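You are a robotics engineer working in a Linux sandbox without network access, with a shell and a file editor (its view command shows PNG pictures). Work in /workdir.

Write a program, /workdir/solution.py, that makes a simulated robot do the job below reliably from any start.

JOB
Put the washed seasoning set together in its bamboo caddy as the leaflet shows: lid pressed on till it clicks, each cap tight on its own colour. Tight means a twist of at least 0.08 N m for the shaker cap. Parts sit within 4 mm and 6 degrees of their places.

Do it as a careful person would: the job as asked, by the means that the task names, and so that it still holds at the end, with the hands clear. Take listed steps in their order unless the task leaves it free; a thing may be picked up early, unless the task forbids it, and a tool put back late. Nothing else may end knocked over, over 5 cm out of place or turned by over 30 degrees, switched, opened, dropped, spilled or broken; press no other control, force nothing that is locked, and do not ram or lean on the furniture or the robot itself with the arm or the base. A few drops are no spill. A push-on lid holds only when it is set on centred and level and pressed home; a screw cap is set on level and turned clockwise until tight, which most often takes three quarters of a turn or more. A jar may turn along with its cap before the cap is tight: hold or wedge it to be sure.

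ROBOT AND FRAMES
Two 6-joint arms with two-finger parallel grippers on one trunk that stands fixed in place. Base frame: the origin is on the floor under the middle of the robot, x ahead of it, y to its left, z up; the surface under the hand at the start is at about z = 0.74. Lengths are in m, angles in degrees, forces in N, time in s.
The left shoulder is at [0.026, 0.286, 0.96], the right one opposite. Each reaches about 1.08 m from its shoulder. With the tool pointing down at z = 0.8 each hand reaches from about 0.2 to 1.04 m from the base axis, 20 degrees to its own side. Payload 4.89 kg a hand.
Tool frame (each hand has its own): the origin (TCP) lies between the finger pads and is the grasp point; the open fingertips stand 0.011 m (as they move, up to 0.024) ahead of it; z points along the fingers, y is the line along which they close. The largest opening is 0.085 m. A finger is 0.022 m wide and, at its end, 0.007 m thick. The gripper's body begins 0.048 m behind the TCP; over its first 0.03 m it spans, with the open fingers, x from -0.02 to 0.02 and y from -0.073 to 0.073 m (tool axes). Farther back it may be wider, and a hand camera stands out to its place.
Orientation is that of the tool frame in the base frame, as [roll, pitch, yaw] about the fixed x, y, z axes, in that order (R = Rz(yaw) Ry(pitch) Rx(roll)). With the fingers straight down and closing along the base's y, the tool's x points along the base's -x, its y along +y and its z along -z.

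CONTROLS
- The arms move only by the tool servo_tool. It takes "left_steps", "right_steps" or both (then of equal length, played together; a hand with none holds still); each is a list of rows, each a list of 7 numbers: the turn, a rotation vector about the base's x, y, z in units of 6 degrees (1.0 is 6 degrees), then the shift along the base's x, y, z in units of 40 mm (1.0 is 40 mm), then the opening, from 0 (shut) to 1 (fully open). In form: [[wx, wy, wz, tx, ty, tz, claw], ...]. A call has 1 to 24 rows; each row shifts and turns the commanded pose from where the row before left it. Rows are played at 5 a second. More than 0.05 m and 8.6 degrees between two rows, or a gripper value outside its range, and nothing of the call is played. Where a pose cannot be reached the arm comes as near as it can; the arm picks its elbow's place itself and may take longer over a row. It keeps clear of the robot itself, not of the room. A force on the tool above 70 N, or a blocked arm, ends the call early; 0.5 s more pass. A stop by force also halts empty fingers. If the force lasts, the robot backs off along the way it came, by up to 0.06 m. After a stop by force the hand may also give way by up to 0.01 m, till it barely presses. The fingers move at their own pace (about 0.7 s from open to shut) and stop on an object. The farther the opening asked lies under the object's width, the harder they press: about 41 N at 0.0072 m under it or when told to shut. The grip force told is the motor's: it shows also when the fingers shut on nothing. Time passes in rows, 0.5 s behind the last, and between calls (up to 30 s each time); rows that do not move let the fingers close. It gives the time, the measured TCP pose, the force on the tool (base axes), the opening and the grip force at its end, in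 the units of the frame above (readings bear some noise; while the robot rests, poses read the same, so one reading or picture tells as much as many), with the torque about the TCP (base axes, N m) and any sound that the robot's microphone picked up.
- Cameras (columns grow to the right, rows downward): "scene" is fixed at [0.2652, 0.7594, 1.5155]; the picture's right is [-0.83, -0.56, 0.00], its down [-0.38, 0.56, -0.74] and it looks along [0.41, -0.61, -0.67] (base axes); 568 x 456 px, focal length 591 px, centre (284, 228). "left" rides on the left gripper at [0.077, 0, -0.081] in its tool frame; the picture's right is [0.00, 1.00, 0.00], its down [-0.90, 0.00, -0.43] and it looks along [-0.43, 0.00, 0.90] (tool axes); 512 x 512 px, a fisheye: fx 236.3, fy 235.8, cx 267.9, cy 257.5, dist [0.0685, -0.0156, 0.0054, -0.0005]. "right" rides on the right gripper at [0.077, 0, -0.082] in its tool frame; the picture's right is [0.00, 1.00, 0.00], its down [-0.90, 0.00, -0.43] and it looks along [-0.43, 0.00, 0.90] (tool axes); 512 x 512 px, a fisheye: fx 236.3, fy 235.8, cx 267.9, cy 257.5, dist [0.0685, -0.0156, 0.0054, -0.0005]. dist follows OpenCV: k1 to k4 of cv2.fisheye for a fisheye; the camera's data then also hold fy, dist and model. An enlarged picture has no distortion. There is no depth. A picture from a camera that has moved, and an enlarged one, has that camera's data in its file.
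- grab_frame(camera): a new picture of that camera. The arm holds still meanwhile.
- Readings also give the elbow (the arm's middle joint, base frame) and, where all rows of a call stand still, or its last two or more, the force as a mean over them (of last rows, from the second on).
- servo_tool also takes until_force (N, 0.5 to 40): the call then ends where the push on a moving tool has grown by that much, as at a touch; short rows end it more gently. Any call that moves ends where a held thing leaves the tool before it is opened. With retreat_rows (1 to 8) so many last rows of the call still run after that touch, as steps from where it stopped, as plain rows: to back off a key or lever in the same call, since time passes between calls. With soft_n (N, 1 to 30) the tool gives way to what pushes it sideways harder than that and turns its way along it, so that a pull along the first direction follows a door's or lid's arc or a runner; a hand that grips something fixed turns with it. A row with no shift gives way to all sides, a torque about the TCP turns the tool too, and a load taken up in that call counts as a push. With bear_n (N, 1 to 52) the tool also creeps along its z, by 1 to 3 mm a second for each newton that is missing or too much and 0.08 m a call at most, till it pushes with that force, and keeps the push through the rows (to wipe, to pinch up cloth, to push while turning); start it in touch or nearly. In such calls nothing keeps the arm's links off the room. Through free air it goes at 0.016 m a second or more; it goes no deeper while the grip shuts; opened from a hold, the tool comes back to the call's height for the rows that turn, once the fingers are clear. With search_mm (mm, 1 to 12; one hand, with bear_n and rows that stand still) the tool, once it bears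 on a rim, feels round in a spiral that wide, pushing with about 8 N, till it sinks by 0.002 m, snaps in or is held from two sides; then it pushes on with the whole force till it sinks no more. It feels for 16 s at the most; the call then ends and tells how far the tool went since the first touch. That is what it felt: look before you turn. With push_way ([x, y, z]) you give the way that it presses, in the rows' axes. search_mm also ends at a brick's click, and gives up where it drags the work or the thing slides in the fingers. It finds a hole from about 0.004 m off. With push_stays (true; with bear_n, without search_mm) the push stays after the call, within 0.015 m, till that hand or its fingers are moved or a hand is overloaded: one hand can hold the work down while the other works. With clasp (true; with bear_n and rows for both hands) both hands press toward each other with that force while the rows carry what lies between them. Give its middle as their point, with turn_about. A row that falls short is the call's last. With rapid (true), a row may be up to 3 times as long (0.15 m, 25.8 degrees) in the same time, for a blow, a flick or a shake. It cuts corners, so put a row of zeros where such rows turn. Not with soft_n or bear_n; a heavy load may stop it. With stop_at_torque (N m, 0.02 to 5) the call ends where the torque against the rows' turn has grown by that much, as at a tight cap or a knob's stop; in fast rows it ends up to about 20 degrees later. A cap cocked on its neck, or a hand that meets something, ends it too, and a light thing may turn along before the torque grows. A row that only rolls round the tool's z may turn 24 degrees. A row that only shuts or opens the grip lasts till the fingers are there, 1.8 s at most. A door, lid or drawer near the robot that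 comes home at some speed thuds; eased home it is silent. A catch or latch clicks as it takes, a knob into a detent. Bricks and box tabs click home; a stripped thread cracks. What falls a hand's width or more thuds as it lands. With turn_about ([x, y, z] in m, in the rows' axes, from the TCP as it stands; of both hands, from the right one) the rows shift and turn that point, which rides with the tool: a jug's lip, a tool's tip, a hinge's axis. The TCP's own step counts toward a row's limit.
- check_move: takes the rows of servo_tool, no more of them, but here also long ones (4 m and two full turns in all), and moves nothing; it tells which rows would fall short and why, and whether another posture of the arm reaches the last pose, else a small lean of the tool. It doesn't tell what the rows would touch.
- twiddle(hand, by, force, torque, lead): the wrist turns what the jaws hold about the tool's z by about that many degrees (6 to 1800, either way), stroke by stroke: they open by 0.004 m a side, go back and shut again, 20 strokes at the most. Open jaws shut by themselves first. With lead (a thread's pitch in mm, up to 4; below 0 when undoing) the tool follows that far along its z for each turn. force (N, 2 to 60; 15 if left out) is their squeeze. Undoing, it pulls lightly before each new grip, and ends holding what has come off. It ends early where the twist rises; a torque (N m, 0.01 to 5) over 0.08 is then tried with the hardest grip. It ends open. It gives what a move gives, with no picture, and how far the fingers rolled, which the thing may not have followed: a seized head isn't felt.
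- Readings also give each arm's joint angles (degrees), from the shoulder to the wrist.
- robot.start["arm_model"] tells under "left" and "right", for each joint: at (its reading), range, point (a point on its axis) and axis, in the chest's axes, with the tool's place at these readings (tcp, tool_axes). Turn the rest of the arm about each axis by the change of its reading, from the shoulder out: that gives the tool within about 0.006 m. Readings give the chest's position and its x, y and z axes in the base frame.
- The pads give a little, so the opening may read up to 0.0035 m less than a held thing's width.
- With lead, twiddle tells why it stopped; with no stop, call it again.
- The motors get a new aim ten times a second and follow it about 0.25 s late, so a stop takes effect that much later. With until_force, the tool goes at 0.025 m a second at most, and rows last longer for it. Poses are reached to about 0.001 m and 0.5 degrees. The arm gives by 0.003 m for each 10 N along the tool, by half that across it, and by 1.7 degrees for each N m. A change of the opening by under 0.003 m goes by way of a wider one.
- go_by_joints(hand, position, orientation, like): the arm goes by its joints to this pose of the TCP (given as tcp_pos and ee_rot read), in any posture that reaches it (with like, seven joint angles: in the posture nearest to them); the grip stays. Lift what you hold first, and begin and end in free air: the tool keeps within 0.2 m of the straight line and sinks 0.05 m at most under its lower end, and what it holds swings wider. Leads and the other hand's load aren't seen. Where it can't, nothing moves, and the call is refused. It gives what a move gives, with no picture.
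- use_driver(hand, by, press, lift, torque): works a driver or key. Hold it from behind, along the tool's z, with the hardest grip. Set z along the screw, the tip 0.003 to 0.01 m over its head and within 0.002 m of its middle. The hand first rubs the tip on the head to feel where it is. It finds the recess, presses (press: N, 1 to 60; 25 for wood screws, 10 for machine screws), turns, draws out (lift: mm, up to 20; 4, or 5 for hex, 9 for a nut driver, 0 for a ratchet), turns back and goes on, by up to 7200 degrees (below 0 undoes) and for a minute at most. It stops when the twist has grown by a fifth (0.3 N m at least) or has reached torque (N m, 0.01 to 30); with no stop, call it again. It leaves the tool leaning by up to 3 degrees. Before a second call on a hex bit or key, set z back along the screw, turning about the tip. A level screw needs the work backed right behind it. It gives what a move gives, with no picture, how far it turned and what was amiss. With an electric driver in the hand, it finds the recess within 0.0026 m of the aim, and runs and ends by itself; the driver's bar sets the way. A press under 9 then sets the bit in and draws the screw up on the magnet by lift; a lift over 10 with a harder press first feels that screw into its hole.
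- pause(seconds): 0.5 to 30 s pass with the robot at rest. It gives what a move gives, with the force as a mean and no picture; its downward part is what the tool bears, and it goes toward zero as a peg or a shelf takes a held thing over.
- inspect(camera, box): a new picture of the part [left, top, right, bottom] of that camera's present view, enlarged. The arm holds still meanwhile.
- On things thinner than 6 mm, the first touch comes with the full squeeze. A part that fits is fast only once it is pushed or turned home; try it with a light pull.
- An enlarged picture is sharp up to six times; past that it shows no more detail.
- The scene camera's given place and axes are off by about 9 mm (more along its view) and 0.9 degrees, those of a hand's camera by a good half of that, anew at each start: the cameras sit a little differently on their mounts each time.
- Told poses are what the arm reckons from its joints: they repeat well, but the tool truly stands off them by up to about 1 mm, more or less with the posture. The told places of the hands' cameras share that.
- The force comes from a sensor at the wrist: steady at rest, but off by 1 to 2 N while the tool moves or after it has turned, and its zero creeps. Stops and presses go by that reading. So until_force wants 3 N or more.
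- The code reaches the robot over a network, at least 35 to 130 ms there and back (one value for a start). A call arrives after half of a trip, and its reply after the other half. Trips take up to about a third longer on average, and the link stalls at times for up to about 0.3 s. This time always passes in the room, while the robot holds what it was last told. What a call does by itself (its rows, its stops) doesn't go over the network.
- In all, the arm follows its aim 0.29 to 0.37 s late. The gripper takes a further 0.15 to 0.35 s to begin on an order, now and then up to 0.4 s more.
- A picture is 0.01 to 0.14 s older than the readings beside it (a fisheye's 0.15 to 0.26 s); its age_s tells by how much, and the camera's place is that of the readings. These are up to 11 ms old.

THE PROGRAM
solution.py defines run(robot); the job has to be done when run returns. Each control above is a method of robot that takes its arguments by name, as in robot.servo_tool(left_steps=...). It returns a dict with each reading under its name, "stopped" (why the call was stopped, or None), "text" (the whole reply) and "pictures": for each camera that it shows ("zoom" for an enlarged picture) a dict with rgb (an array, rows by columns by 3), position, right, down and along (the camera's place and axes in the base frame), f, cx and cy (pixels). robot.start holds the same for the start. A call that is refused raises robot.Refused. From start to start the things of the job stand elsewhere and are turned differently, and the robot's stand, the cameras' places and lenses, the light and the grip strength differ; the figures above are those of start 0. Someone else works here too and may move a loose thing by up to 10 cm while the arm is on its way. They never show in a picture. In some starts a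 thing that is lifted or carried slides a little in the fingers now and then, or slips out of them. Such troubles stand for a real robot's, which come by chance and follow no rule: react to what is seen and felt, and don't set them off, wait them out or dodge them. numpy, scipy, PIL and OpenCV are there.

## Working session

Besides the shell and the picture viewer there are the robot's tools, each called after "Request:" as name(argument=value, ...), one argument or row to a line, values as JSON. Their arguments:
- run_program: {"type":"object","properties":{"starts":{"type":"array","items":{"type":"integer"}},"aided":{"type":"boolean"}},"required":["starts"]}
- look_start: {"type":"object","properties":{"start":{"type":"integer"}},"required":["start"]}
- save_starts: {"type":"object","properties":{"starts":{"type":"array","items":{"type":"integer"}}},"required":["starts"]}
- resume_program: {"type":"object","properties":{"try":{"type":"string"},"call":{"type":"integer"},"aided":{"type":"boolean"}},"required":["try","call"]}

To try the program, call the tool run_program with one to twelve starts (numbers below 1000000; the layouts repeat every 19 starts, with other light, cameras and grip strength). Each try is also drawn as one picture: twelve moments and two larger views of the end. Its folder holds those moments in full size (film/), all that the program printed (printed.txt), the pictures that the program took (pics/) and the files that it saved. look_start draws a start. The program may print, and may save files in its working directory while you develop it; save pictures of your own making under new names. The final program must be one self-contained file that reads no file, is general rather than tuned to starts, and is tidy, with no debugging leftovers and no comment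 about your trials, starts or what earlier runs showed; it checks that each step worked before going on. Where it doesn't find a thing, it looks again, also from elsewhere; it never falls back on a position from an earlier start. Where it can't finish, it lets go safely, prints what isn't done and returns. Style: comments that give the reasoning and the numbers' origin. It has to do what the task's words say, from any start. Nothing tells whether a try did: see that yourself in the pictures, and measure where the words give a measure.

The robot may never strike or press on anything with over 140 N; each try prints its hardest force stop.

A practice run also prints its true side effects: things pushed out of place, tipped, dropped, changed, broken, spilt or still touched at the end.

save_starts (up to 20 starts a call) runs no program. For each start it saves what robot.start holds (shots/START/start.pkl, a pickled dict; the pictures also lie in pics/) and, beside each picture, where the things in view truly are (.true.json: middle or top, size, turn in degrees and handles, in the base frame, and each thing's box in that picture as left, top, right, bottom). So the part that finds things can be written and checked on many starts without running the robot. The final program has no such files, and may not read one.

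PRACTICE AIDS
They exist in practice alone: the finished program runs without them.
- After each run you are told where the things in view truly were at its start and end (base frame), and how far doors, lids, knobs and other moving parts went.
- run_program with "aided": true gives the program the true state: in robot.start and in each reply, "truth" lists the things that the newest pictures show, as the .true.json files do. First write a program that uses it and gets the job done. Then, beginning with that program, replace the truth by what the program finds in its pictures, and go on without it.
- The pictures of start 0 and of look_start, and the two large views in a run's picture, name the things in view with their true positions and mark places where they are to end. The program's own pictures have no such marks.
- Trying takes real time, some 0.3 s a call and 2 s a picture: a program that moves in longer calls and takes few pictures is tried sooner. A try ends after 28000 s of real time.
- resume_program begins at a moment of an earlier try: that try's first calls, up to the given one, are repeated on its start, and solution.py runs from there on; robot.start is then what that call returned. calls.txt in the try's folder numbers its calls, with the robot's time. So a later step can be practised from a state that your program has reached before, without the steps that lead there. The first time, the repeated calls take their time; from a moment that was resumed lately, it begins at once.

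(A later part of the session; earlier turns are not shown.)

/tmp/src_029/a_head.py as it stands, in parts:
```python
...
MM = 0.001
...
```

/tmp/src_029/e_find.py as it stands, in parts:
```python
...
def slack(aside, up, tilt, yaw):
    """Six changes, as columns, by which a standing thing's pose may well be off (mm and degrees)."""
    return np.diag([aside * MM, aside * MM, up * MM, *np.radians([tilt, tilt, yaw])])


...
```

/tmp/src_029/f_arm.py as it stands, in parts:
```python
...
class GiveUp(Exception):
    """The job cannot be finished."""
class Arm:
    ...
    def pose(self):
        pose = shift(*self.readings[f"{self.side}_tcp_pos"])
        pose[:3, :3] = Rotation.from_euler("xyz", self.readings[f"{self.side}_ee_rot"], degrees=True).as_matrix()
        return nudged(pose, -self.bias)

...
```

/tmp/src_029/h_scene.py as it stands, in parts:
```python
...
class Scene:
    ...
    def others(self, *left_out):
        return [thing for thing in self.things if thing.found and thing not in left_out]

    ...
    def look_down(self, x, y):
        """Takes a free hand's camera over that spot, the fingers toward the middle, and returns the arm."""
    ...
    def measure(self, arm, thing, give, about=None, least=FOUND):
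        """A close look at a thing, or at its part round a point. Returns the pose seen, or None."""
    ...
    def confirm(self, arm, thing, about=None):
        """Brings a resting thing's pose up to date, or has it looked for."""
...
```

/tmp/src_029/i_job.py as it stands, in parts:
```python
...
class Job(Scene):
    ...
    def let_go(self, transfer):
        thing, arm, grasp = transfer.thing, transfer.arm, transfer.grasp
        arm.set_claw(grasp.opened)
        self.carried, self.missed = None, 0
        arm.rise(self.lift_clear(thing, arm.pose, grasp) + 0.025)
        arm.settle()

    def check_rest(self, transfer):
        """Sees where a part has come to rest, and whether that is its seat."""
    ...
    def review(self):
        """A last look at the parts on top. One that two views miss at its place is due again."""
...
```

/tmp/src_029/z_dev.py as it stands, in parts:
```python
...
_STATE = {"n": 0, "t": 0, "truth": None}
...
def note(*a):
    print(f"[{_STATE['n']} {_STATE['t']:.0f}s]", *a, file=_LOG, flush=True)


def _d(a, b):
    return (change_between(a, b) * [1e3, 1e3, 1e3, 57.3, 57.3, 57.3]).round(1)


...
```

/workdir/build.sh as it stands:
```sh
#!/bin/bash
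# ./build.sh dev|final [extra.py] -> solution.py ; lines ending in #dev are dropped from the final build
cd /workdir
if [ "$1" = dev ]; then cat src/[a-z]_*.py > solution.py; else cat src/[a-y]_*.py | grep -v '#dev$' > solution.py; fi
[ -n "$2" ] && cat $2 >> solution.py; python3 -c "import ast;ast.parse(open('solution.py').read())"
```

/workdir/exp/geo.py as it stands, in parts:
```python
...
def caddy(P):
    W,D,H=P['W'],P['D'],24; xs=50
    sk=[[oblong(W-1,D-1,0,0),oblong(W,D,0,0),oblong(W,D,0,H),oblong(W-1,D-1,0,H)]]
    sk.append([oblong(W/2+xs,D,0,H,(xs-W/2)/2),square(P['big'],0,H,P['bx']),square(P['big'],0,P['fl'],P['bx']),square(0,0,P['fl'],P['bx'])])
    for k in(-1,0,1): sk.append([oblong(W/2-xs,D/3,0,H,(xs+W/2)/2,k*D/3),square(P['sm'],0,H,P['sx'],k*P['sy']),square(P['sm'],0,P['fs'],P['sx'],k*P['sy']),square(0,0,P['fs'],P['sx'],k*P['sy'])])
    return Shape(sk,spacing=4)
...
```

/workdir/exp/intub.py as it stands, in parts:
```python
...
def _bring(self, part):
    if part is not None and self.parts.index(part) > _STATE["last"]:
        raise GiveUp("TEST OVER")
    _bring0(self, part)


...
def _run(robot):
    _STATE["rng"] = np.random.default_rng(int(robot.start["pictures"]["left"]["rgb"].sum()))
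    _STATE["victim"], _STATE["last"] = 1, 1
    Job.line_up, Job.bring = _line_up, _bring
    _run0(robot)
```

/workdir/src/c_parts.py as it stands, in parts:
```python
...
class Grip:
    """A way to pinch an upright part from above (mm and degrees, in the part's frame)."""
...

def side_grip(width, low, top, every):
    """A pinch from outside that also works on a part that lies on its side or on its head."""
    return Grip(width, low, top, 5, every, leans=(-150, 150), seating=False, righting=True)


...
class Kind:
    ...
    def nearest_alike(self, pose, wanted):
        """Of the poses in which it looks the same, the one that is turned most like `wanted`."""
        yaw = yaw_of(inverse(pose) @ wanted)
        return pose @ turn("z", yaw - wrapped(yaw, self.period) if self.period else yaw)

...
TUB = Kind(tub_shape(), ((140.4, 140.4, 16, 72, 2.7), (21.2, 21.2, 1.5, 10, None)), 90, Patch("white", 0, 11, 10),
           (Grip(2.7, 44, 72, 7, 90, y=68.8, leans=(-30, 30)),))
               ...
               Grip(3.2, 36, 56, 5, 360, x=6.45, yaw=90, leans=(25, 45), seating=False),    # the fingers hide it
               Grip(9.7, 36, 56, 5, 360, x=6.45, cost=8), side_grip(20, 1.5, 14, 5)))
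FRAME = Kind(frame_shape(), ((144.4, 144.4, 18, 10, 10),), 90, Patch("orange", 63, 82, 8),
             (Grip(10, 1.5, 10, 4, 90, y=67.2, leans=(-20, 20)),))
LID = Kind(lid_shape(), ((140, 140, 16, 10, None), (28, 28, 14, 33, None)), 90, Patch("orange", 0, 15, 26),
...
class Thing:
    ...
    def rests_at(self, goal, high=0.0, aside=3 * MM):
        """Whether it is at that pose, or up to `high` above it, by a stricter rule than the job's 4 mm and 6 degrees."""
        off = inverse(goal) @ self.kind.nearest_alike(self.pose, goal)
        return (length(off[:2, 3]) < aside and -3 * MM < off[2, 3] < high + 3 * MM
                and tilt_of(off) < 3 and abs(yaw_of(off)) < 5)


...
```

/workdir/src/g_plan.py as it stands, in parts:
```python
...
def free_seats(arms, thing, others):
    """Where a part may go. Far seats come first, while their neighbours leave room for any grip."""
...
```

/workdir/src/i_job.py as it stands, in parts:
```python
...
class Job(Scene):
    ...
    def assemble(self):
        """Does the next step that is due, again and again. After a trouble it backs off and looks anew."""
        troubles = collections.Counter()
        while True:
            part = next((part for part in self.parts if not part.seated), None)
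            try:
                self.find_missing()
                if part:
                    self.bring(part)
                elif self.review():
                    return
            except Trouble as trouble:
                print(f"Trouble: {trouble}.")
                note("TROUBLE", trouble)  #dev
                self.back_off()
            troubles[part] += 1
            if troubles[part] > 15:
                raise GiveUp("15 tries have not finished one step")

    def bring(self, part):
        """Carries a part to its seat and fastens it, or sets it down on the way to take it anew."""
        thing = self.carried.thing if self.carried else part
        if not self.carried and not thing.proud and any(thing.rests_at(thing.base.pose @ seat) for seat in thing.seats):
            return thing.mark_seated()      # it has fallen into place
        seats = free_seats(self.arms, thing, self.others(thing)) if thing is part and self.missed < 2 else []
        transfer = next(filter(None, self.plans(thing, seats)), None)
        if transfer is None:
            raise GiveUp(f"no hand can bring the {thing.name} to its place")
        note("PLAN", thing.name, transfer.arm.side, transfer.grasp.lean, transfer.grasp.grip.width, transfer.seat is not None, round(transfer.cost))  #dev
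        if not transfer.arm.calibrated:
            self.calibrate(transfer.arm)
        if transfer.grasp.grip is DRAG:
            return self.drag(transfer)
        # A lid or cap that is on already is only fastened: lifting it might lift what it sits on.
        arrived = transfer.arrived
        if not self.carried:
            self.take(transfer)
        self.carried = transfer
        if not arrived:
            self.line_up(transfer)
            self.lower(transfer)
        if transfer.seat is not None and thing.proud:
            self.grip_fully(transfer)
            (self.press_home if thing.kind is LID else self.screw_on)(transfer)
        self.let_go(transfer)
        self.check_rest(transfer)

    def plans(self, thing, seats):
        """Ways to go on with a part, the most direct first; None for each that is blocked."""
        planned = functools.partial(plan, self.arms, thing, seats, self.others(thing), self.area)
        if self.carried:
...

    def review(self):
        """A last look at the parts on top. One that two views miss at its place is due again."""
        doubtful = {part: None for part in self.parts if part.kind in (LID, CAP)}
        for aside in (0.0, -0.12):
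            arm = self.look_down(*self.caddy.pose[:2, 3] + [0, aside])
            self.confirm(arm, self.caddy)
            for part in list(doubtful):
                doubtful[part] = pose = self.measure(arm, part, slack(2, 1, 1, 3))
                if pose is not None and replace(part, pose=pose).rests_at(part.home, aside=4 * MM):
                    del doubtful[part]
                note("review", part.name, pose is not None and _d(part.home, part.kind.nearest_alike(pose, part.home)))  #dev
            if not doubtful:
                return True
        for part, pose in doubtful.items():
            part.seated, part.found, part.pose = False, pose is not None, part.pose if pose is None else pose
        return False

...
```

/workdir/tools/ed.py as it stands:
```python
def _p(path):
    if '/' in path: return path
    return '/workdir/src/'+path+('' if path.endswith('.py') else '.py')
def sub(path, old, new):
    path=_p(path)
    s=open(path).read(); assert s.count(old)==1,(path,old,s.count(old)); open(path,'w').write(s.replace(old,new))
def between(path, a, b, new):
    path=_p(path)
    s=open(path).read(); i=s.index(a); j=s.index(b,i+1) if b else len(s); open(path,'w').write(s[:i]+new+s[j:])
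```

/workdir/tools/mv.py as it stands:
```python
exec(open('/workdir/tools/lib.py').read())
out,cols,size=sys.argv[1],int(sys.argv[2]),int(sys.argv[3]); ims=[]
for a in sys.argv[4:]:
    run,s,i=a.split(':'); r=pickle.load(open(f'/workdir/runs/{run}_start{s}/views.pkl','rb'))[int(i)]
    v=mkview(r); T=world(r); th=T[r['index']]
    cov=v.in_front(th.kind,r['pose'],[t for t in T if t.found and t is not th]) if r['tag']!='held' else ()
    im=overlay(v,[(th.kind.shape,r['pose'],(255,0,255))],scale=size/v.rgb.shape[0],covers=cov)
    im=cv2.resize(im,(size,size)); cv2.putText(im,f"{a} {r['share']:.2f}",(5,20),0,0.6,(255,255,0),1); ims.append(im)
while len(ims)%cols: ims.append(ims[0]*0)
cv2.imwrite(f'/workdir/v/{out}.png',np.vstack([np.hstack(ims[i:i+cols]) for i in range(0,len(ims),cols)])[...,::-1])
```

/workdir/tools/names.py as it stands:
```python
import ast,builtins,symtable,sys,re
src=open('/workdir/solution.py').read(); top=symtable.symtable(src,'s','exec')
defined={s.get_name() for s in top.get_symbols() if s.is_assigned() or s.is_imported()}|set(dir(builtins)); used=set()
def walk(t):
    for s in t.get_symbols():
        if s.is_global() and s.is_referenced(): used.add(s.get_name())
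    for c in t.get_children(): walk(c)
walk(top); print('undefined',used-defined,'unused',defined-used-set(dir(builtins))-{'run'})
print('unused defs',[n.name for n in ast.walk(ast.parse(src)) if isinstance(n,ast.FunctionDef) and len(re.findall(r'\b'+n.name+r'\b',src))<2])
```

```bash
cd /workdir && export OMP_NUM_THREADS=1 OPENBLAS_NUM_THREADS=1 && python3 - <<'EOF'
import sys; sys.path.insert(0,'tools')
from ed import *
sub('i_job','''                elif self.review():''','''                elif self.review([part for part in self.parts if part.proud]):''')
sub('i_job','''            if troubles[part] > 15:
                raise GiveUp("15 tries have not finished one step")''','''            if tries[part] == 20:
                raise GiveUp("20 tries have not finished one step")''')
sub('i_job','''            troubles[part] += 1''','''            tries[part] += 1''')
sub('i_job','''        troubles = collections.Counter()''','''        tries = collections.Counter()''')
sub('i_job','''        seats = free_seats(self.arms, thing, self.others(thing)) if thing is part and self.missed < 2 else []
''','''        blocked = self.missed >= 2
        seats = free_seats(self.arms, thing, self.others(thing)) if thing is part and not blocked else []
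''')
sub('i_job','''        self.let_go(transfer)
        self.check_rest(transfer)
''','''        self.let_go(transfer)
        self.check_rest(transfer)
        if blocked and thing.base.kind is TUB:
            # What keeps it from its seat may be a neighbour that has been knocked out of its own.
            self.review([other for other in self.parts if other.seated and other.base is thing.base])
''')
between('i_job','    def review(self):','            if not doubtful:','''    def review(self, parts):
        """Tells whether these seated parts still sit right. One that two views miss at its place is due again."""
        doubtful = dict.fromkeys(parts)
        for aside in (0.0, -0.12):
            arm = self.look_down(*self.caddy.pose[:2, 3] + [0, aside])
            self.confirm(arm, self.caddy)
            for part in list(doubtful):
                doubtful[part] = pose = self.measure(arm, part, slack(2, 1, 1, 3))
                homes = [part.base.home @ seat for seat in part.seats]
                if pose is not None and any(replace(part, pose=pose).rests_at(home, aside=4 * MM) for home in homes):
                    del doubtful[part]
                note("review", part.name, part not in doubtful, pose is not None and min((_d(home, part.kind.nearest_alike(pose, home)) for home in homes), key=length))  #dev
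''')
sub('/workdir/exp/intub.py','''    _STATE["victim"], _STATE["last"] = 1, 1
''','''    _STATE["victim"] = int(_STATE["rng"].choice([2, 3, 4, 5, 6, 6, 6]))
    _STATE["last"] = 6
    note("victim", _STATE["victim"])
''')
sub('/workdir/exp/intub.py','''        raise GiveUp("TEST OVER")''','''        raise GiveUp("TEST OVER %s" % self.review(self.parts[1:6]))''')
EOF
./build.sh dev exp/intub.py; python3 tools/names.py
```

```text
undefined set() unused set()
unused defs ['__getattr__']
```

Request:
run_program(
  starts=[946,947,948,949,950,951,952,953],
)

```text
start 946: the program ran to its end; ended at 1503 s after 554 calls; force stops 0; side effects: none; picture: runs/031_start946/film.png
truly, at the start (base frame, m): clear tub middle [0.915, 0.333, 0.776], turned -14.0 degrees; dipper well middle [0.725, 0.164, 0.763], turned -163.0 degrees; corner cup middle [0.804, -0.202, 0.765], turned -176.0 degrees; corner cup middle [0.734, 0.025, 0.765], turned -23.0 degrees; corner cup middle [0.733, -0.105, 0.765], turned 73.0 degrees; corner cup middle [0.765, -0.418, 0.765], turned 156.0 degrees; little dipper middle [1.043, -0.051, 0.77], turned -61.0 degrees; seal frame middle [0.72, 0.314, 0.745], turned -97.0 degrees; chilli shaker middle [1.003, -0.308, 0.78], turned -12.0 degrees; cumin shaker middle [0.919, -0.223, 0.78], turned 21.0 degrees; peppercorn shaker middle [0.675, -0.294, 0.78], turned 132.0 degrees; tub lid middle [0.796, 0.556, 0.756], turned 26.0 degrees; shaker cap middle [0.898, -0.069, 0.748], turned 118.0 degrees; shaker cap middle [0.717, -0.215, 0.748], turned -14.0 degrees; shaker cap middle [0.788, -0.301, 0.748], turned 43.0 degrees
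truly, at the end (base frame, m): clear tub middle [0.89, 0.134, 0.784], turned 0.0 degrees; dipper well middle [0.89, 0.134, 0.775], turned 180.0 degrees; corner cup middle [0.856, 0.1, 0.777], turned -180.0 degrees; corner cup middle [0.923, 0.166, 0.777], turned 0.0 degrees; corner cup middle [0.922, 0.1, 0.777], turned -90.0 degrees; corner cup middle [0.856, 0.167, 0.777], turned 90.0 degrees; little dipper middle [0.894, 0.118, 0.811], turned -90.0 degrees; seal frame middle [0.72, 0.314, 0.745], turned -97.0 degrees; chilli shaker middle [1.003, -0.308, 0.78], turned -12.0 degrees; cumin shaker middle [0.919, -0.223, 0.78], turned 21.0 degrees; peppercorn shaker middle [0.72, -0.322, 0.78], turned 133.0 degrees; tub lid middle [0.796, 0.556, 0.756], turned 26.0 degrees; shaker cap middle [0.898, -0.069, 0.748], turned 118.0 degrees; shaker cap middle [0.717, -0.215, 0.748], turned -14.0 degrees; shaker cap middle [0.788, -0.301, 0.748], turned 43.0 degrees
Trouble: TEST DROP.
Stopped: 20 tries have not finished one step. Not done: dipper, seal frame, lid, green shaker, yellow shaker, red shaker, green cap, yellow cap, red cap.

start 947: the program ran to its end; ended at 640 s after 349 calls; force stops 0; side effects: none; picture: runs/031_start947/film.png
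truly, at the start (base frame, m): clear tub middle [0.884, 0.3, 0.776], turned 113.0 degrees; dipper well middle [0.612, -0.107, 0.763], turned -21.0 degrees; corner cup middle [0.967, -0.141, 0.765], turned -91.0 degrees; corner cup middle [0.901, -0.441, 0.765], turned 46.0 degrees; corner cup middle [0.866, -0.194, 0.765], turned 96.0 degrees; corner cup middle [0.925, -0.315, 0.765], turned -150.0 degrees; little dipper middle [0.753, -0.151, 0.77], turned -34.0 degrees; seal frame middle [0.655, 0.27, 0.745], turned -95.0 degrees; chilli shaker middle [0.789, -0.223, 0.78], turned -172.0 degrees; cumin shaker middle [0.699, -0.117, 0.78], turned -96.0 degrees; peppercorn shaker middle [0.776, -0.312, 0.78], turned -163.0 degrees; tub lid middle [0.749, 0.499, 0.756], turned 22.0 degrees; shaker cap middle [0.646, -0.204, 0.748], turned -34.0 degrees; shaker cap middle [0.721, -0.239, 0.748], turned 116.0 degrees; shaker cap middle [0.621, 0.151, 0.748], turned -35.0 degrees; bamboo caddy middle [0.84, 0.047, 0.752], turned -90.0 degrees
truly, at the end (base frame, m): clear tub middle [0.84, 0.085, 0.784], turned 90.0 degrees; dipper well middle [0.84, 0.085, 0.775], turned 0.0 degrees; corner cup middle [0.873, 0.117, 0.777], turned 0.0 degrees; corner cup middle [0.806, 0.118, 0.777], turned 90.0 degrees; corner cup middle [0.807, 0.052, 0.777], turned 180.0 degrees; corner cup middle [0.873, 0.051, 0.777], turned -90.0 degrees; little dipper middle [0.84, 0.084, 0.788], turned -90.0 degrees; seal frame middle [0.655, 0.27, 0.745], turned -95.0 degrees; chilli shaker middle [0.789, -0.223, 0.78], turned -172.0 degrees; cumin shaker middle [0.709, -0.018, 0.78], turned -97.0 degrees; peppercorn shaker middle [0.776, -0.312, 0.78], turned -163.0 degrees; tub lid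 middle [0.749, 0.499, 0.756], turned 22.0 degrees; shaker cap middle [0.646, -0.204, 0.748], turned -34.0 degrees; shaker cap middle [0.721, -0.239, 0.748], turned 116.0 degrees; shaker cap middle [0.621, 0.151, 0.748], turned -35.0 degrees
Trouble: the yellow shaker is not where it was.
Trouble: TEST DROP.
Stopped: TEST OVER True. Not done: seal frame, lid, green shaker, yellow shaker, red shaker, green cap, yellow cap, red cap.

start 948: the program ran to its end; ended at 498 s after 283 calls; force stops 0; side effects: none; picture: runs/031_start948/film.png
truly, at the start (base frame, m): clear tub middle [0.805, 0.296, 0.776], turned 79.0 degrees; dipper well middle [0.615, 0.124, 0.763], turned 105.0 degrees; corner cup middle [0.631, -0.022, 0.765], turned -83.0 degrees; corner cup middle [0.833, -0.348, 0.765], turned 116.0 degrees; corner cup middle [0.622, -0.117, 0.765], turned -165.0 degrees; corner cup middle [0.561, -0.284, 0.765], turned 17.0 degrees; little dipper middle [0.932, 0.125, 0.77], turned 165.0 degrees; seal frame middle [0.619, 0.293, 0.745], turned -79.0 degrees; chilli shaker middle [0.716, -0.403, 0.78], turned -68.0 degrees; cumin shaker middle [0.742, -0.224, 0.78], turned -122.0 degrees; peppercorn shaker middle [0.839, -0.229, 0.78], turned -89.0 degrees; tub lid middle [0.772, 0.493, 0.756], turned -146.0 degrees; shaker cap middle [0.721, -0.327, 0.748], turned -109.0 degrees; shaker cap middle [0.633, 0.055, 0.748], turned -84.0 degrees; shaker cap middle [0.537, -0.121, 0.748], turned -128.0 degrees; bamboo caddy middle [0.79, 0.047, 0.752], turned -90.0 degrees
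truly, at the end (base frame, m): clear tub middle [0.791, 0.085, 0.784], turned 90.0 degrees; dipper well middle [0.791, 0.085, 0.775], turned 93.0 degrees; corner cup middle [0.824, 0.118, 0.777], turned 0.0 degrees; corner cup middle [0.757, 0.118, 0.777], turned 90.0 degrees; corner cup middle [0.757, 0.051, 0.777], turned 180.0 degrees; corner cup middle [0.823, 0.051, 0.777], turned -90.0 degrees; little dipper middle [0.79, 0.085, 0.788], turned -88.0 degrees; seal frame middle [0.619, 0.293, 0.745], turned -79.0 degrees; chilli shaker middle [0.716, -0.403, 0.78], turned -68.0 degrees; cumin shaker middle [0.776, -0.151, 0.78], turned -123.0 degrees; peppercorn shaker middle [0.839, -0.229, 0.78], turned -89.0 degrees; tub lid middle [0.772, 0.493, 0.756], turned -146.0 degrees; shaker cap middle [0.721, -0.327, 0.748], turned -109.0 degrees; shaker cap middle [0.633, 0.055, 0.748], turned -84.0 degrees; shaker cap middle [0.537, -0.121, 0.748], turned -128.0 degrees
Trouble: TEST DROP.
Stopped: TEST OVER True. Not done: seal frame, lid, green shaker, yellow shaker, red shaker, green cap, yellow cap, red cap.

start 949: the program ran to its end; ended at 656 s after 369 calls; force stops 0; side effects: none; picture: runs/031_start949/film.png
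truly, at the start (base frame, m): clear tub middle [0.921, 0.341, 0.776], turned 178.0 degrees; dipper well middle [0.655, 0.464, 0.763], turned -100.0 degrees; corner cup middle [0.922, -0.129, 0.765], turned 108.0 degrees; corner cup middle [0.762, -0.304, 0.765], turned 12.0 degrees; corner cup middle [1.034, -0.307, 0.765], turned -161.0 degrees; corner cup middle [0.875, -0.264, 0.765], turned -25.0 degrees; little dipper middle [0.594, 0.101, 0.77], turned 28.0 degrees; seal frame middle [0.717, 0.337, 0.745], turned -87.0 degrees; chilli shaker middle [0.714, -0.078, 0.78], turned 140.0 degrees; cumin shaker middle [0.729, -0.189, 0.78], turned -178.0 degrees; peppercorn shaker middle [0.627, -0.208, 0.78], turned -129.0 degrees; tub lid middle [0.787, 0.585, 0.756], turned -163.0 degrees; shaker cap middle [0.662, 0.017, 0.748], turned -24.0 degrees; shaker cap middle [0.795, -0.165, 0.748], turned 169.0 degrees; shaker cap middle [0.66, 0.117, 0.748], turned -94.0 degrees; bamboo caddy middle [0.84, 0.097, 0.752], turned -90.0 degrees
truly, at the end (base frame, m): clear tub middle [0.84, 0.134, 0.784], turned -180.0 degrees; dipper well middle [0.84, 0.134, 0.775], turned -90.0 degrees; corner cup middle [0.807, 0.101, 0.777], turned 180.0 degrees; corner cup middle [0.873, 0.1, 0.777], turned -91.0 degrees; corner cup middle [0.874, 0.168, 0.777], turned 0.0 degrees; corner cup middle [0.807, 0.168, 0.777], turned 90.0 degrees; little dipper middle [0.841, 0.134, 0.788], turned -90.0 degrees; seal frame middle [0.717, 0.337, 0.745], turned -87.0 degrees; chilli shaker middle [0.714, -0.078, 0.78], turned 140.0 degrees; cumin shaker middle [0.729, -0.189, 0.78], turned -178.0 degrees; peppercorn shaker middle [0.627, -0.208, 0.78], turned -129.0 degrees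; tub lid middle [0.787, 0.585, 0.756], turned -163.0 degrees; shaker cap middle [0.662, 0.017, 0.748], turned -24.0 degrees; shaker cap middle [0.795, -0.165, 0.748], turned 169.0 degrees; shaker cap middle [0.66, 0.117, 0.748], turned -94.0 degrees
Trouble: stopped in row 11 (right hand): the held thing left the tool; the commanded pose is now the measured one.
Trouble: TEST DROP.
Stopped: TEST OVER True. Not done: seal frame, lid, green shaker, yellow shaker, red shaker, green cap, yellow cap, red cap.

start 950: the program ran to its end; ended at 596 s after 320 calls; force stops 0; side effects: none; picture: runs/031_start950/film.png
truly, at the start (base frame, m): clear tub middle [0.802, 0.28, 0.776], turned 180.0 degrees; dipper well middle [0.622, -0.039, 0.763], turned 126.0 degrees; corner cup middle [0.564, -0.121, 0.765], turned 146.0 degrees; corner cup middle [0.642, -0.469, 0.765], turned -57.0 degrees; corner cup middle [0.73, -0.144, 0.765], turned 11.0 degrees; corner cup middle [0.951, -0.285, 0.765], turned -19.0 degrees; little dipper middle [0.611, 0.061, 0.77], turned 145.0 degrees; seal frame middle [0.627, 0.257, 0.745], turned -92.0 degrees; chilli shaker middle [0.632, -0.359, 0.78], turned 163.0 degrees; cumin shaker middle [0.761, -0.319, 0.78], turned 66.0 degrees; peppercorn shaker middle [0.684, -0.23, 0.78], turned -66.0 degrees; tub lid middle [0.719, 0.482, 0.756], turned -5.0 degrees; shaker cap middle [0.586, -0.21, 0.748], turned 61.0 degrees; shaker cap middle [0.603, 0.119, 0.748], turned 46.0 degrees; shaker cap middle [0.825, -0.202, 0.748], turned 31.0 degrees; bamboo caddy middle [0.79, 0.047, 0.752], turned -90.0 degrees
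truly, at the end (base frame, m): clear tub middle [0.789, 0.083, 0.784], turned -180.0 degrees; dipper well middle [0.789, 0.083, 0.775], turned -180.0 degrees; corner cup middle [0.823, 0.05, 0.777], turned -90.0 degrees; corner cup middle [0.756, 0.049, 0.777], turned 179.0 degrees; corner cup middle [0.823, 0.116, 0.777], turned 0.0 degrees; corner cup middle [0.756, 0.116, 0.777], turned 90.0 degrees; little dipper middle [0.79, 0.082, 0.788], turned -90.0 degrees; seal frame middle [0.627, 0.257, 0.745], turned -92.0 degrees; chilli shaker middle [0.632, -0.359, 0.78], turned 163.0 degrees; cumin shaker middle [0.761, -0.319, 0.78], turned 66.0 degrees; peppercorn shaker middle [0.684, -0.23, 0.78], turned -66.0 degrees; tub lid middle [0.719, 0.482, 0.756], turned -5.0 degrees; shaker cap middle [0.586, -0.21, 0.748], turned 61.0 degrees; shaker cap middle [0.603, 0.119, 0.748], turned 46.0 degrees; shaker cap middle [0.825, -0.202, 0.748], turned 31.0 degrees
Trouble: stopped in row 17 (left hand): the held thing left the tool; the commanded pose is now the measured one.
Trouble: TEST DROP.
Trouble: stopped in row 1 (left hand): the held thing left the tool; the commanded pose is now the measured one.
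Stopped: TEST OVER True. Not done: seal frame, lid, green shaker, yellow shaker, red shaker, green cap, yellow cap, red cap.

start 951: the program ran to its end; ended at 963 s after 460 calls; force stops 0; side effects: none; picture: runs/031_start951/film.png
truly, at the start (base frame, m): clear tub middle [0.921, 0.353, 0.776], turned -94.0 degrees; dipper well middle [0.584, 0.167, 0.763], turned -106.0 degrees; corner cup middle [0.925, -0.094, 0.765], turned -70.0 degrees; corner cup middle [1.048, -0.206, 0.765], turned 155.0 degrees; corner cup middle [0.659, -0.27, 0.765], turned 137.0 degrees; corner cup middle [0.801, -0.179, 0.765], turned -109.0 degrees; little dipper middle [0.731, -0.069, 0.77], turned -88.0 degrees; seal frame middle [0.723, 0.334, 0.745], turned 83.0 degrees; chilli shaker middle [0.719, -0.411, 0.78], turned -102.0 degrees; cumin shaker middle [0.866, -0.304, 0.78], turned 119.0 degrees; peppercorn shaker middle [0.871, -0.397, 0.78], turned 109.0 degrees; tub lid middle [0.721, 0.521, 0.756], turned -77.0 degrees; shaker cap middle [0.636, -0.064, 0.748], turned 18.0 degrees; shaker cap middle [0.881, -0.221, 0.748], turned 5.0 degrees; shaker cap middle [0.67, 0.134, 0.748], turned -172.0 degrees; bamboo caddy middle [0.84, 0.097, 0.752], turned -90.0 degrees
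truly, at the end (base frame, m): clear tub middle [0.84, 0.133, 0.784], turned -91.0 degrees; dipper well middle [0.84, 0.133, 0.775], turned -91.0 degrees; corner cup middle [0.806, 0.101, 0.777], turned 179.0 degrees; corner cup middle [0.873, 0.099, 0.777], turned -90.0 degrees; corner cup middle [0.807, 0.167, 0.777], turned 89.0 degrees; corner cup middle [0.874, 0.167, 0.777], turned 0.0 degrees; little dipper middle [0.839, 0.133, 0.788], turned -91.0 degrees; seal frame middle [0.723, 0.334, 0.745], turned 83.0 degrees; chilli shaker middle [0.719, -0.411, 0.78], turned -102.0 degrees; cumin shaker middle [0.866, -0.304, 0.78], turned 119.0 degrees; peppercorn shaker middle [0.871, -0.397, 0.78], turned 109.0 degrees; tub lid middle [0.721, 0.521, 0.756], turned -77.0 degrees; shaker cap middle [0.636, -0.064, 0.748], turned 18.0 degrees; shaker cap middle [0.881, -0.221, 0.748], turned 5.0 degrees; shaker cap middle [0.67, 0.134, 0.748], turned -172.0 degrees
Trouble: the corner cup is not where it was.
Trouble: TEST DROP.
Trouble: the dipper has to be lined up anew.
Stopped: TEST OVER True. Not done: seal frame, lid, green shaker, yellow shaker, red shaker, green cap, yellow cap, red cap.

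start 952: the program ran to its end; ended at 498 s after 282 calls; force stops 0; side effects: none; picture: runs/031_start952/film.png
truly, at the start (base frame, m): clear tub middle [0.875, 0.246, 0.776], turned -95.0 degrees; dipper well middle [0.791, -0.168, 0.763], turned -68.0 degrees; corner cup middle [0.872, -0.187, 0.765], turned -108.0 degrees; corner cup middle [0.834, -0.296, 0.765], turned 114.0 degrees; corner cup middle [0.674, -0.356, 0.765], turned 12.0 degrees; corner cup middle [0.607, -0.103, 0.765], turned -40.0 degrees; little dipper middle [0.584, -0.271, 0.77], turned 178.0 degrees; seal frame middle [0.653, 0.109, 0.745], turned 91.0 degrees; chilli shaker middle [0.677, -0.486, 0.78], turned -5.0 degrees; cumin shaker middle [0.954, -0.428, 0.78], turned 86.0 degrees; peppercorn shaker middle [0.783, -0.377, 0.78], turned -177.0 degrees; tub lid middle [0.859, 0.448, 0.756], turned 35.0 degrees; shaker cap middle [0.689, -0.207, 0.748], turned 4.0 degrees; shaker cap middle [0.612, -0.012, 0.748], turned -124.0 degrees; shaker cap middle [0.958, -0.258, 0.748], turned -111.0 degrees; bamboo caddy middle [0.84, -0.003, 0.752], turned -90.0 degrees
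truly, at the end (base frame, m): clear tub middle [0.84, 0.035, 0.784], turned -90.0 degrees; dipper well middle [0.841, 0.035, 0.775], turned -91.0 degrees; corner cup middle [0.874, 0.002, 0.777], turned -91.0 degrees; corner cup middle [0.808, 0.069, 0.777], turned 90.0 degrees; corner cup middle [0.807, 0.002, 0.777], turned 179.0 degrees; corner cup middle [0.874, 0.068, 0.777], turned 0.0 degrees; little dipper middle [0.841, 0.035, 0.788], turned -91.0 degrees; seal frame middle [0.653, 0.109, 0.745], turned 91.0 degrees; chilli shaker middle [0.677, -0.486, 0.78], turned -5.0 degrees; cumin shaker middle [0.954, -0.428, 0.78], turned 86.0 degrees; peppercorn shaker middle [0.783, -0.377, 0.78], turned -177.0 degrees; tub lid middle [0.859, 0.448, 0.756], turned 35.0 degrees; shaker cap middle [0.689, -0.207, 0.748], turned 4.0 degrees; shaker cap middle [0.612, -0.012, 0.748], turned -124.0 degrees; shaker cap middle [0.958, -0.258, 0.748], turned -111.0 degrees
Trouble: TEST DROP.
Stopped: TEST OVER True. Not done: seal frame, lid, green shaker, yellow shaker, red shaker, green cap, yellow cap, red cap.

start 953: the program ran to its end; ended at 721 s after 349 calls; force stops 0; side effects: none; picture: runs/031_start953/film.png
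truly, at the start (base frame, m): clear tub middle [0.952, 0.296, 0.776], turned 86.0 degrees; dipper well middle [0.826, 0.238, 0.763], turned 103.0 degrees; corner cup middle [0.983, -0.22, 0.765], turned 99.0 degrees; corner cup middle [0.849, -0.237, 0.765], turned -110.0 degrees; corner cup middle [0.887, -0.474, 0.765], turned -62.0 degrees; corner cup middle [0.735, -0.176, 0.765], turned 106.0 degrees; little dipper middle [0.834, -0.127, 0.77], turned 174.0 degrees; seal frame middle [0.704, 0.268, 0.745], turned 99.0 degrees; chilli shaker middle [0.688, -0.052, 0.78], turned 24.0 degrees; cumin shaker middle [0.724, -0.345, 0.78], turned -163.0 degrees; peppercorn shaker middle [0.805, -0.364, 0.78], turned -31.0 degrees; tub lid middle [0.798, 0.477, 0.756], turned -97.0 degrees; shaker cap middle [0.881, -0.133, 0.748], turned -7.0 degrees; shaker cap middle [0.63, -0.146, 0.748], turned 166.0 degrees; shaker cap middle [0.602, -0.031, 0.748], turned 103.0 degrees; bamboo caddy middle [0.84, 0.047, 0.752], turned -90.0 degrees
truly, at the end (base frame, m): clear tub middle [0.839, 0.084, 0.784], turned 90.0 degrees; dipper well middle [0.838, 0.083, 0.775], turned 89.0 degrees; corner cup middle [0.805, 0.116, 0.777], turned 90.0 degrees; corner cup middle [0.873, 0.117, 0.777], turned 0.0 degrees; corner cup middle [0.87, 0.049, 0.777], turned -91.0 degrees; corner cup middle [0.805, 0.051, 0.777], turned 180.0 degrees; little dipper middle [0.858, 0.047, 0.797], turned -1.0 degrees; seal frame middle [0.704, 0.268, 0.745], turned 99.0 degrees; chilli shaker middle [0.688, -0.052, 0.78], turned 24.0 degrees; cumin shaker middle [0.724, -0.345, 0.78], turned -163.0 degrees; peppercorn shaker middle [0.805, -0.364, 0.78], turned -31.0 degrees; tub lid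 middle [0.798, 0.477, 0.756], turned -97.0 degrees; shaker cap middle [0.881, -0.133, 0.748], turned -7.0 degrees; shaker cap middle [0.63, -0.146, 0.748], turned 166.0 degrees; shaker cap middle [0.602, -0.031, 0.748], turned 103.0 degrees
Trouble: TEST DROP.
Stopped: no hand can bring the dipper to its place. Not done: dipper, seal frame, lid, green shaker, yellow shaker, red shaker, green cap, yellow cap, red cap.
```

```bash
cd /workdir && for s in 946 947 948 949 950 951 952 953; do echo == $s $(grep victim runs/031_start$s/log.txt); sed -n '/TEST DROP/,$p' runs/031_start$s/log.txt | grep "RECOVERED\|PLAN" | head -14| cut -d']' -f2- | tr '\n' ';' | sed 's/RECOVERED/R/g;s/PLAN/P/g;s/corner //g'; echo; done; grep -n "seek dipper" runs/031_start946/log.txt | tail -2;  grep -n "seek dipper" runs/031_start953/log.txt | tail -2; grep -h review runs/031_start94[78]/log.txt
```

```text
== 946 [0 0s] victim 6
 R dipper [0.894 0.118 0.811] 57.5; P dipper left 0 0 False 1; R dipper [0.895 0.119 0.811] 57.6; P dipper left 0 0 False 1; R dipper [0.895 0.119 0.812] 56.7; P dipper left 0 0 False 1; R dipper [0.894 0.118 0.811] 57.6; P dipper left 0 0 False 1; R dipper [0.895 0.118 0.811] 57.5; P dipper left 0 0 False 1; R dipper [0.895 0.118 0.811] 57.8; P dipper left 0 0 False 1; R dipper [0.895 0.119 0.81 ] 57.4; P dipper left 0 0 False 1;
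== 947 [0 0s] victim 6
 R dipper [0.878 0.107 0.788] 0.0; P dipper left 0 3.2 True 22;
== 948 [0 0s] victim 6
 R dipper [0.779 0.08  0.808] 38.8; P dipper left 15 3.2 True 51;
== 949 [0 0s] victim 6
 R dipper [0.811 0.016 0.773] 90.3; P dipper right 95 20 False 42; P dipper right 50 20 False 53; P dipper left 0 3.2 True 11;
== 950 [0 0s] victim 4
 R cup [0.805 0.059 0.82 ] 18.8; P cup left -5 3 True 37; P cup right 0 3 True 3; P dipper left 0 3.2 True 13; R dipper [0.611 0.062 0.77 ] 0.0; P dipper left 0 3.2 True 13;
== 951 [0 0s] victim 6
 R dipper [0.798 0.096 0.808] 90.5; P dipper right 0 0 False 1; R dipper [0.802 0.089 0.811] 89.2; P dipper right 0 0 False 1; R dipper [0.802 0.088 0.808] 94.0; P dipper left 0 0 False 16; R dipper [0.801 0.089 0.811] 90.4; P dipper left 0 0 False 6; R dipper [0.801 0.089 0.811] 91.2; P dipper left 100 20 False 42; P dipper left 50 20 False 53; P dipper left 50 20 False 54; P dipper left 0 3.2 True 12;
== 952 [0 0s] victim 4
 R cup [0.812 0.025 0.818] 26.0; P cup right -10 3 True 21; P cup right 0 3 True 3; P dipper left 0 3.2 True 12;
== 953 [0 0s] victim 6
 R dipper [0.863 0.056 0.797] 88.0; P dipper left 0 0 False 13; R dipper [0.858 0.054 0.798] 101.5; P dipper left 0 0 False 4; R dipper [0.86  0.049 0.796] 88.4; P dipper left 0 0 False 20; R dipper [0.858 0.05  0.797] 87.6; P dipper left 0 0 False 12; R dipper [0.857 0.046 0.798] 87.8;
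220:[547 1458s]   v140 seek dipper 0.72  ([0.889, 0.144, 0.796], -60)
221:[547 1458s]   v141 seek dipper 0.72  ([0.889, 0.144, 0.796], -60)
142:[347 686s]   v87 seek dipper 0.65  ([0.887, 0.045, 0.796], 0)
143:[347 686s]   v88 seek dipper 0.65  ([0.887, 0.045, 0.796], 0)
[343 634s] review dipper well True [-0.3  0.8  0.1 -0.1  0.2  0.2]
[344 634s] review corner cup True [ 0.7  1.  -0.  -0.  -0.3 -0.1]
[345 634s] review corner cup True [ 0.3 -0.  -0.4  0.2 -0.5  0.1]
[346 634s] review corner cup True [-0.1  0.7 -0.3 -0.  -0.4 -0. ]
[347 634s] review corner cup True [ 0.1  0.6  0.   0.3 -0.3 -0.3]
    raise GiveUp("TEST OVER %s" % self.review(self.parts[1:6]))
[277 490s] review dipper well True [ 0.8  0.8 -0.  -0.1 -0.   2.6]
[278 490s] review corner cup True [ 1.   1.  -0.4  0.3 -0.5 -0.3]
[279 490s] review corner cup True [ 1.   0.9 -0.   0.1  0.  -0.3]
[280 490s] review corner cup True [ 0.9  1.2 -0.2  0.5  0.  -0.1]
[281 490s] review corner cup True [ 0.4  0.5 -0.5  0.  -0.4 -0.4]
    raise GiveUp("TEST OVER %s" % self.review(self.parts[1:6]))
```

```bash
cd /workdir && python3 tools/mv.py dip 4 400 031:946:140 031:946:141 031:953:87 031:953:88 | tail -1
```

```text
(no output)
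```

View /workdir/v/dip.png

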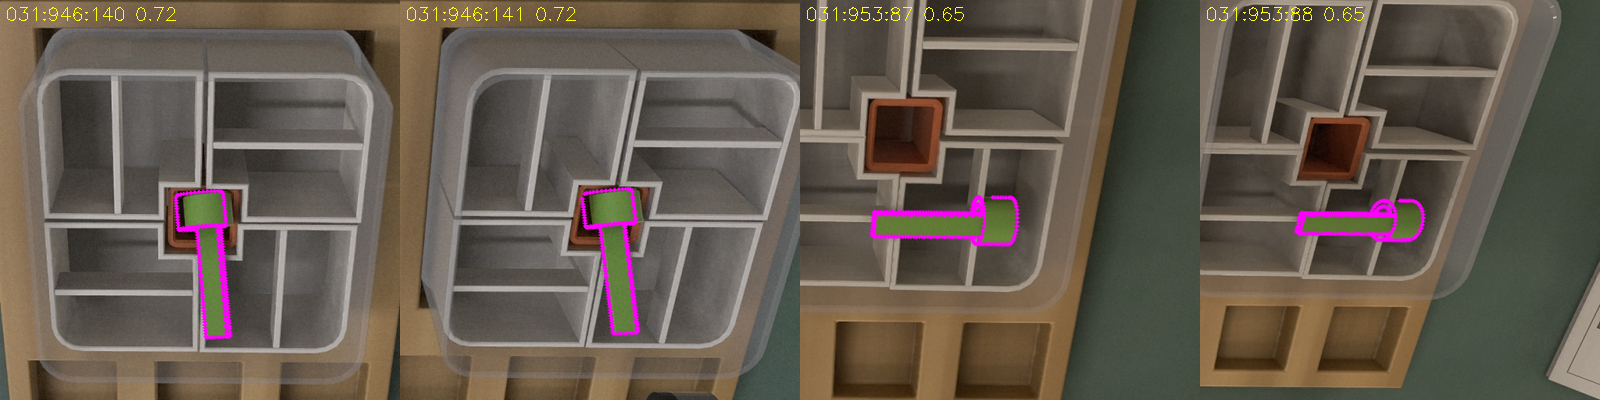

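```bash
cd /workdir && export OMP_NUM_THREADS=1 OPENBLAS_NUM_THREADS=1 && python3 - <<'EOF'
import sys; sys.path.insert(0,'tools')
from ed import *
sub('c_parts','''def side_grip(width, low, top, every):''','''def side_grip(width, low, top, every, **more):''')
sub('c_parts','''leans=(-150, 150), seating=False, righting=True)''','''leans=(-150, 150), seating=False, righting=True, **more)''')
sub('c_parts','''               Grip(9.7, 36, 56, 5, 360, x=6.45, cost=8), side_grip(20, 1.5, 14, 5)))''','''               Grip(9.7, 36, 56, 5, 360, x=6.45, cost=8),
               *(side_grip(9.7, low, low + 12, 360, x=6.45, cost=20) for low in range(16, 45, 7)),
               side_grip(20, 1.5, 14, 5)))''')
sub('/workdir/exp/intub.py','choice([2, 3, 4, 5, 6, 6, 6])','choice([6, 6, 6, 6, 6, 6, 6])')
EOF
./build.sh dev exp/intub.py; python3 tools/names.py
```

```text
undefined set() unused set()
unused defs ['__getattr__']
```

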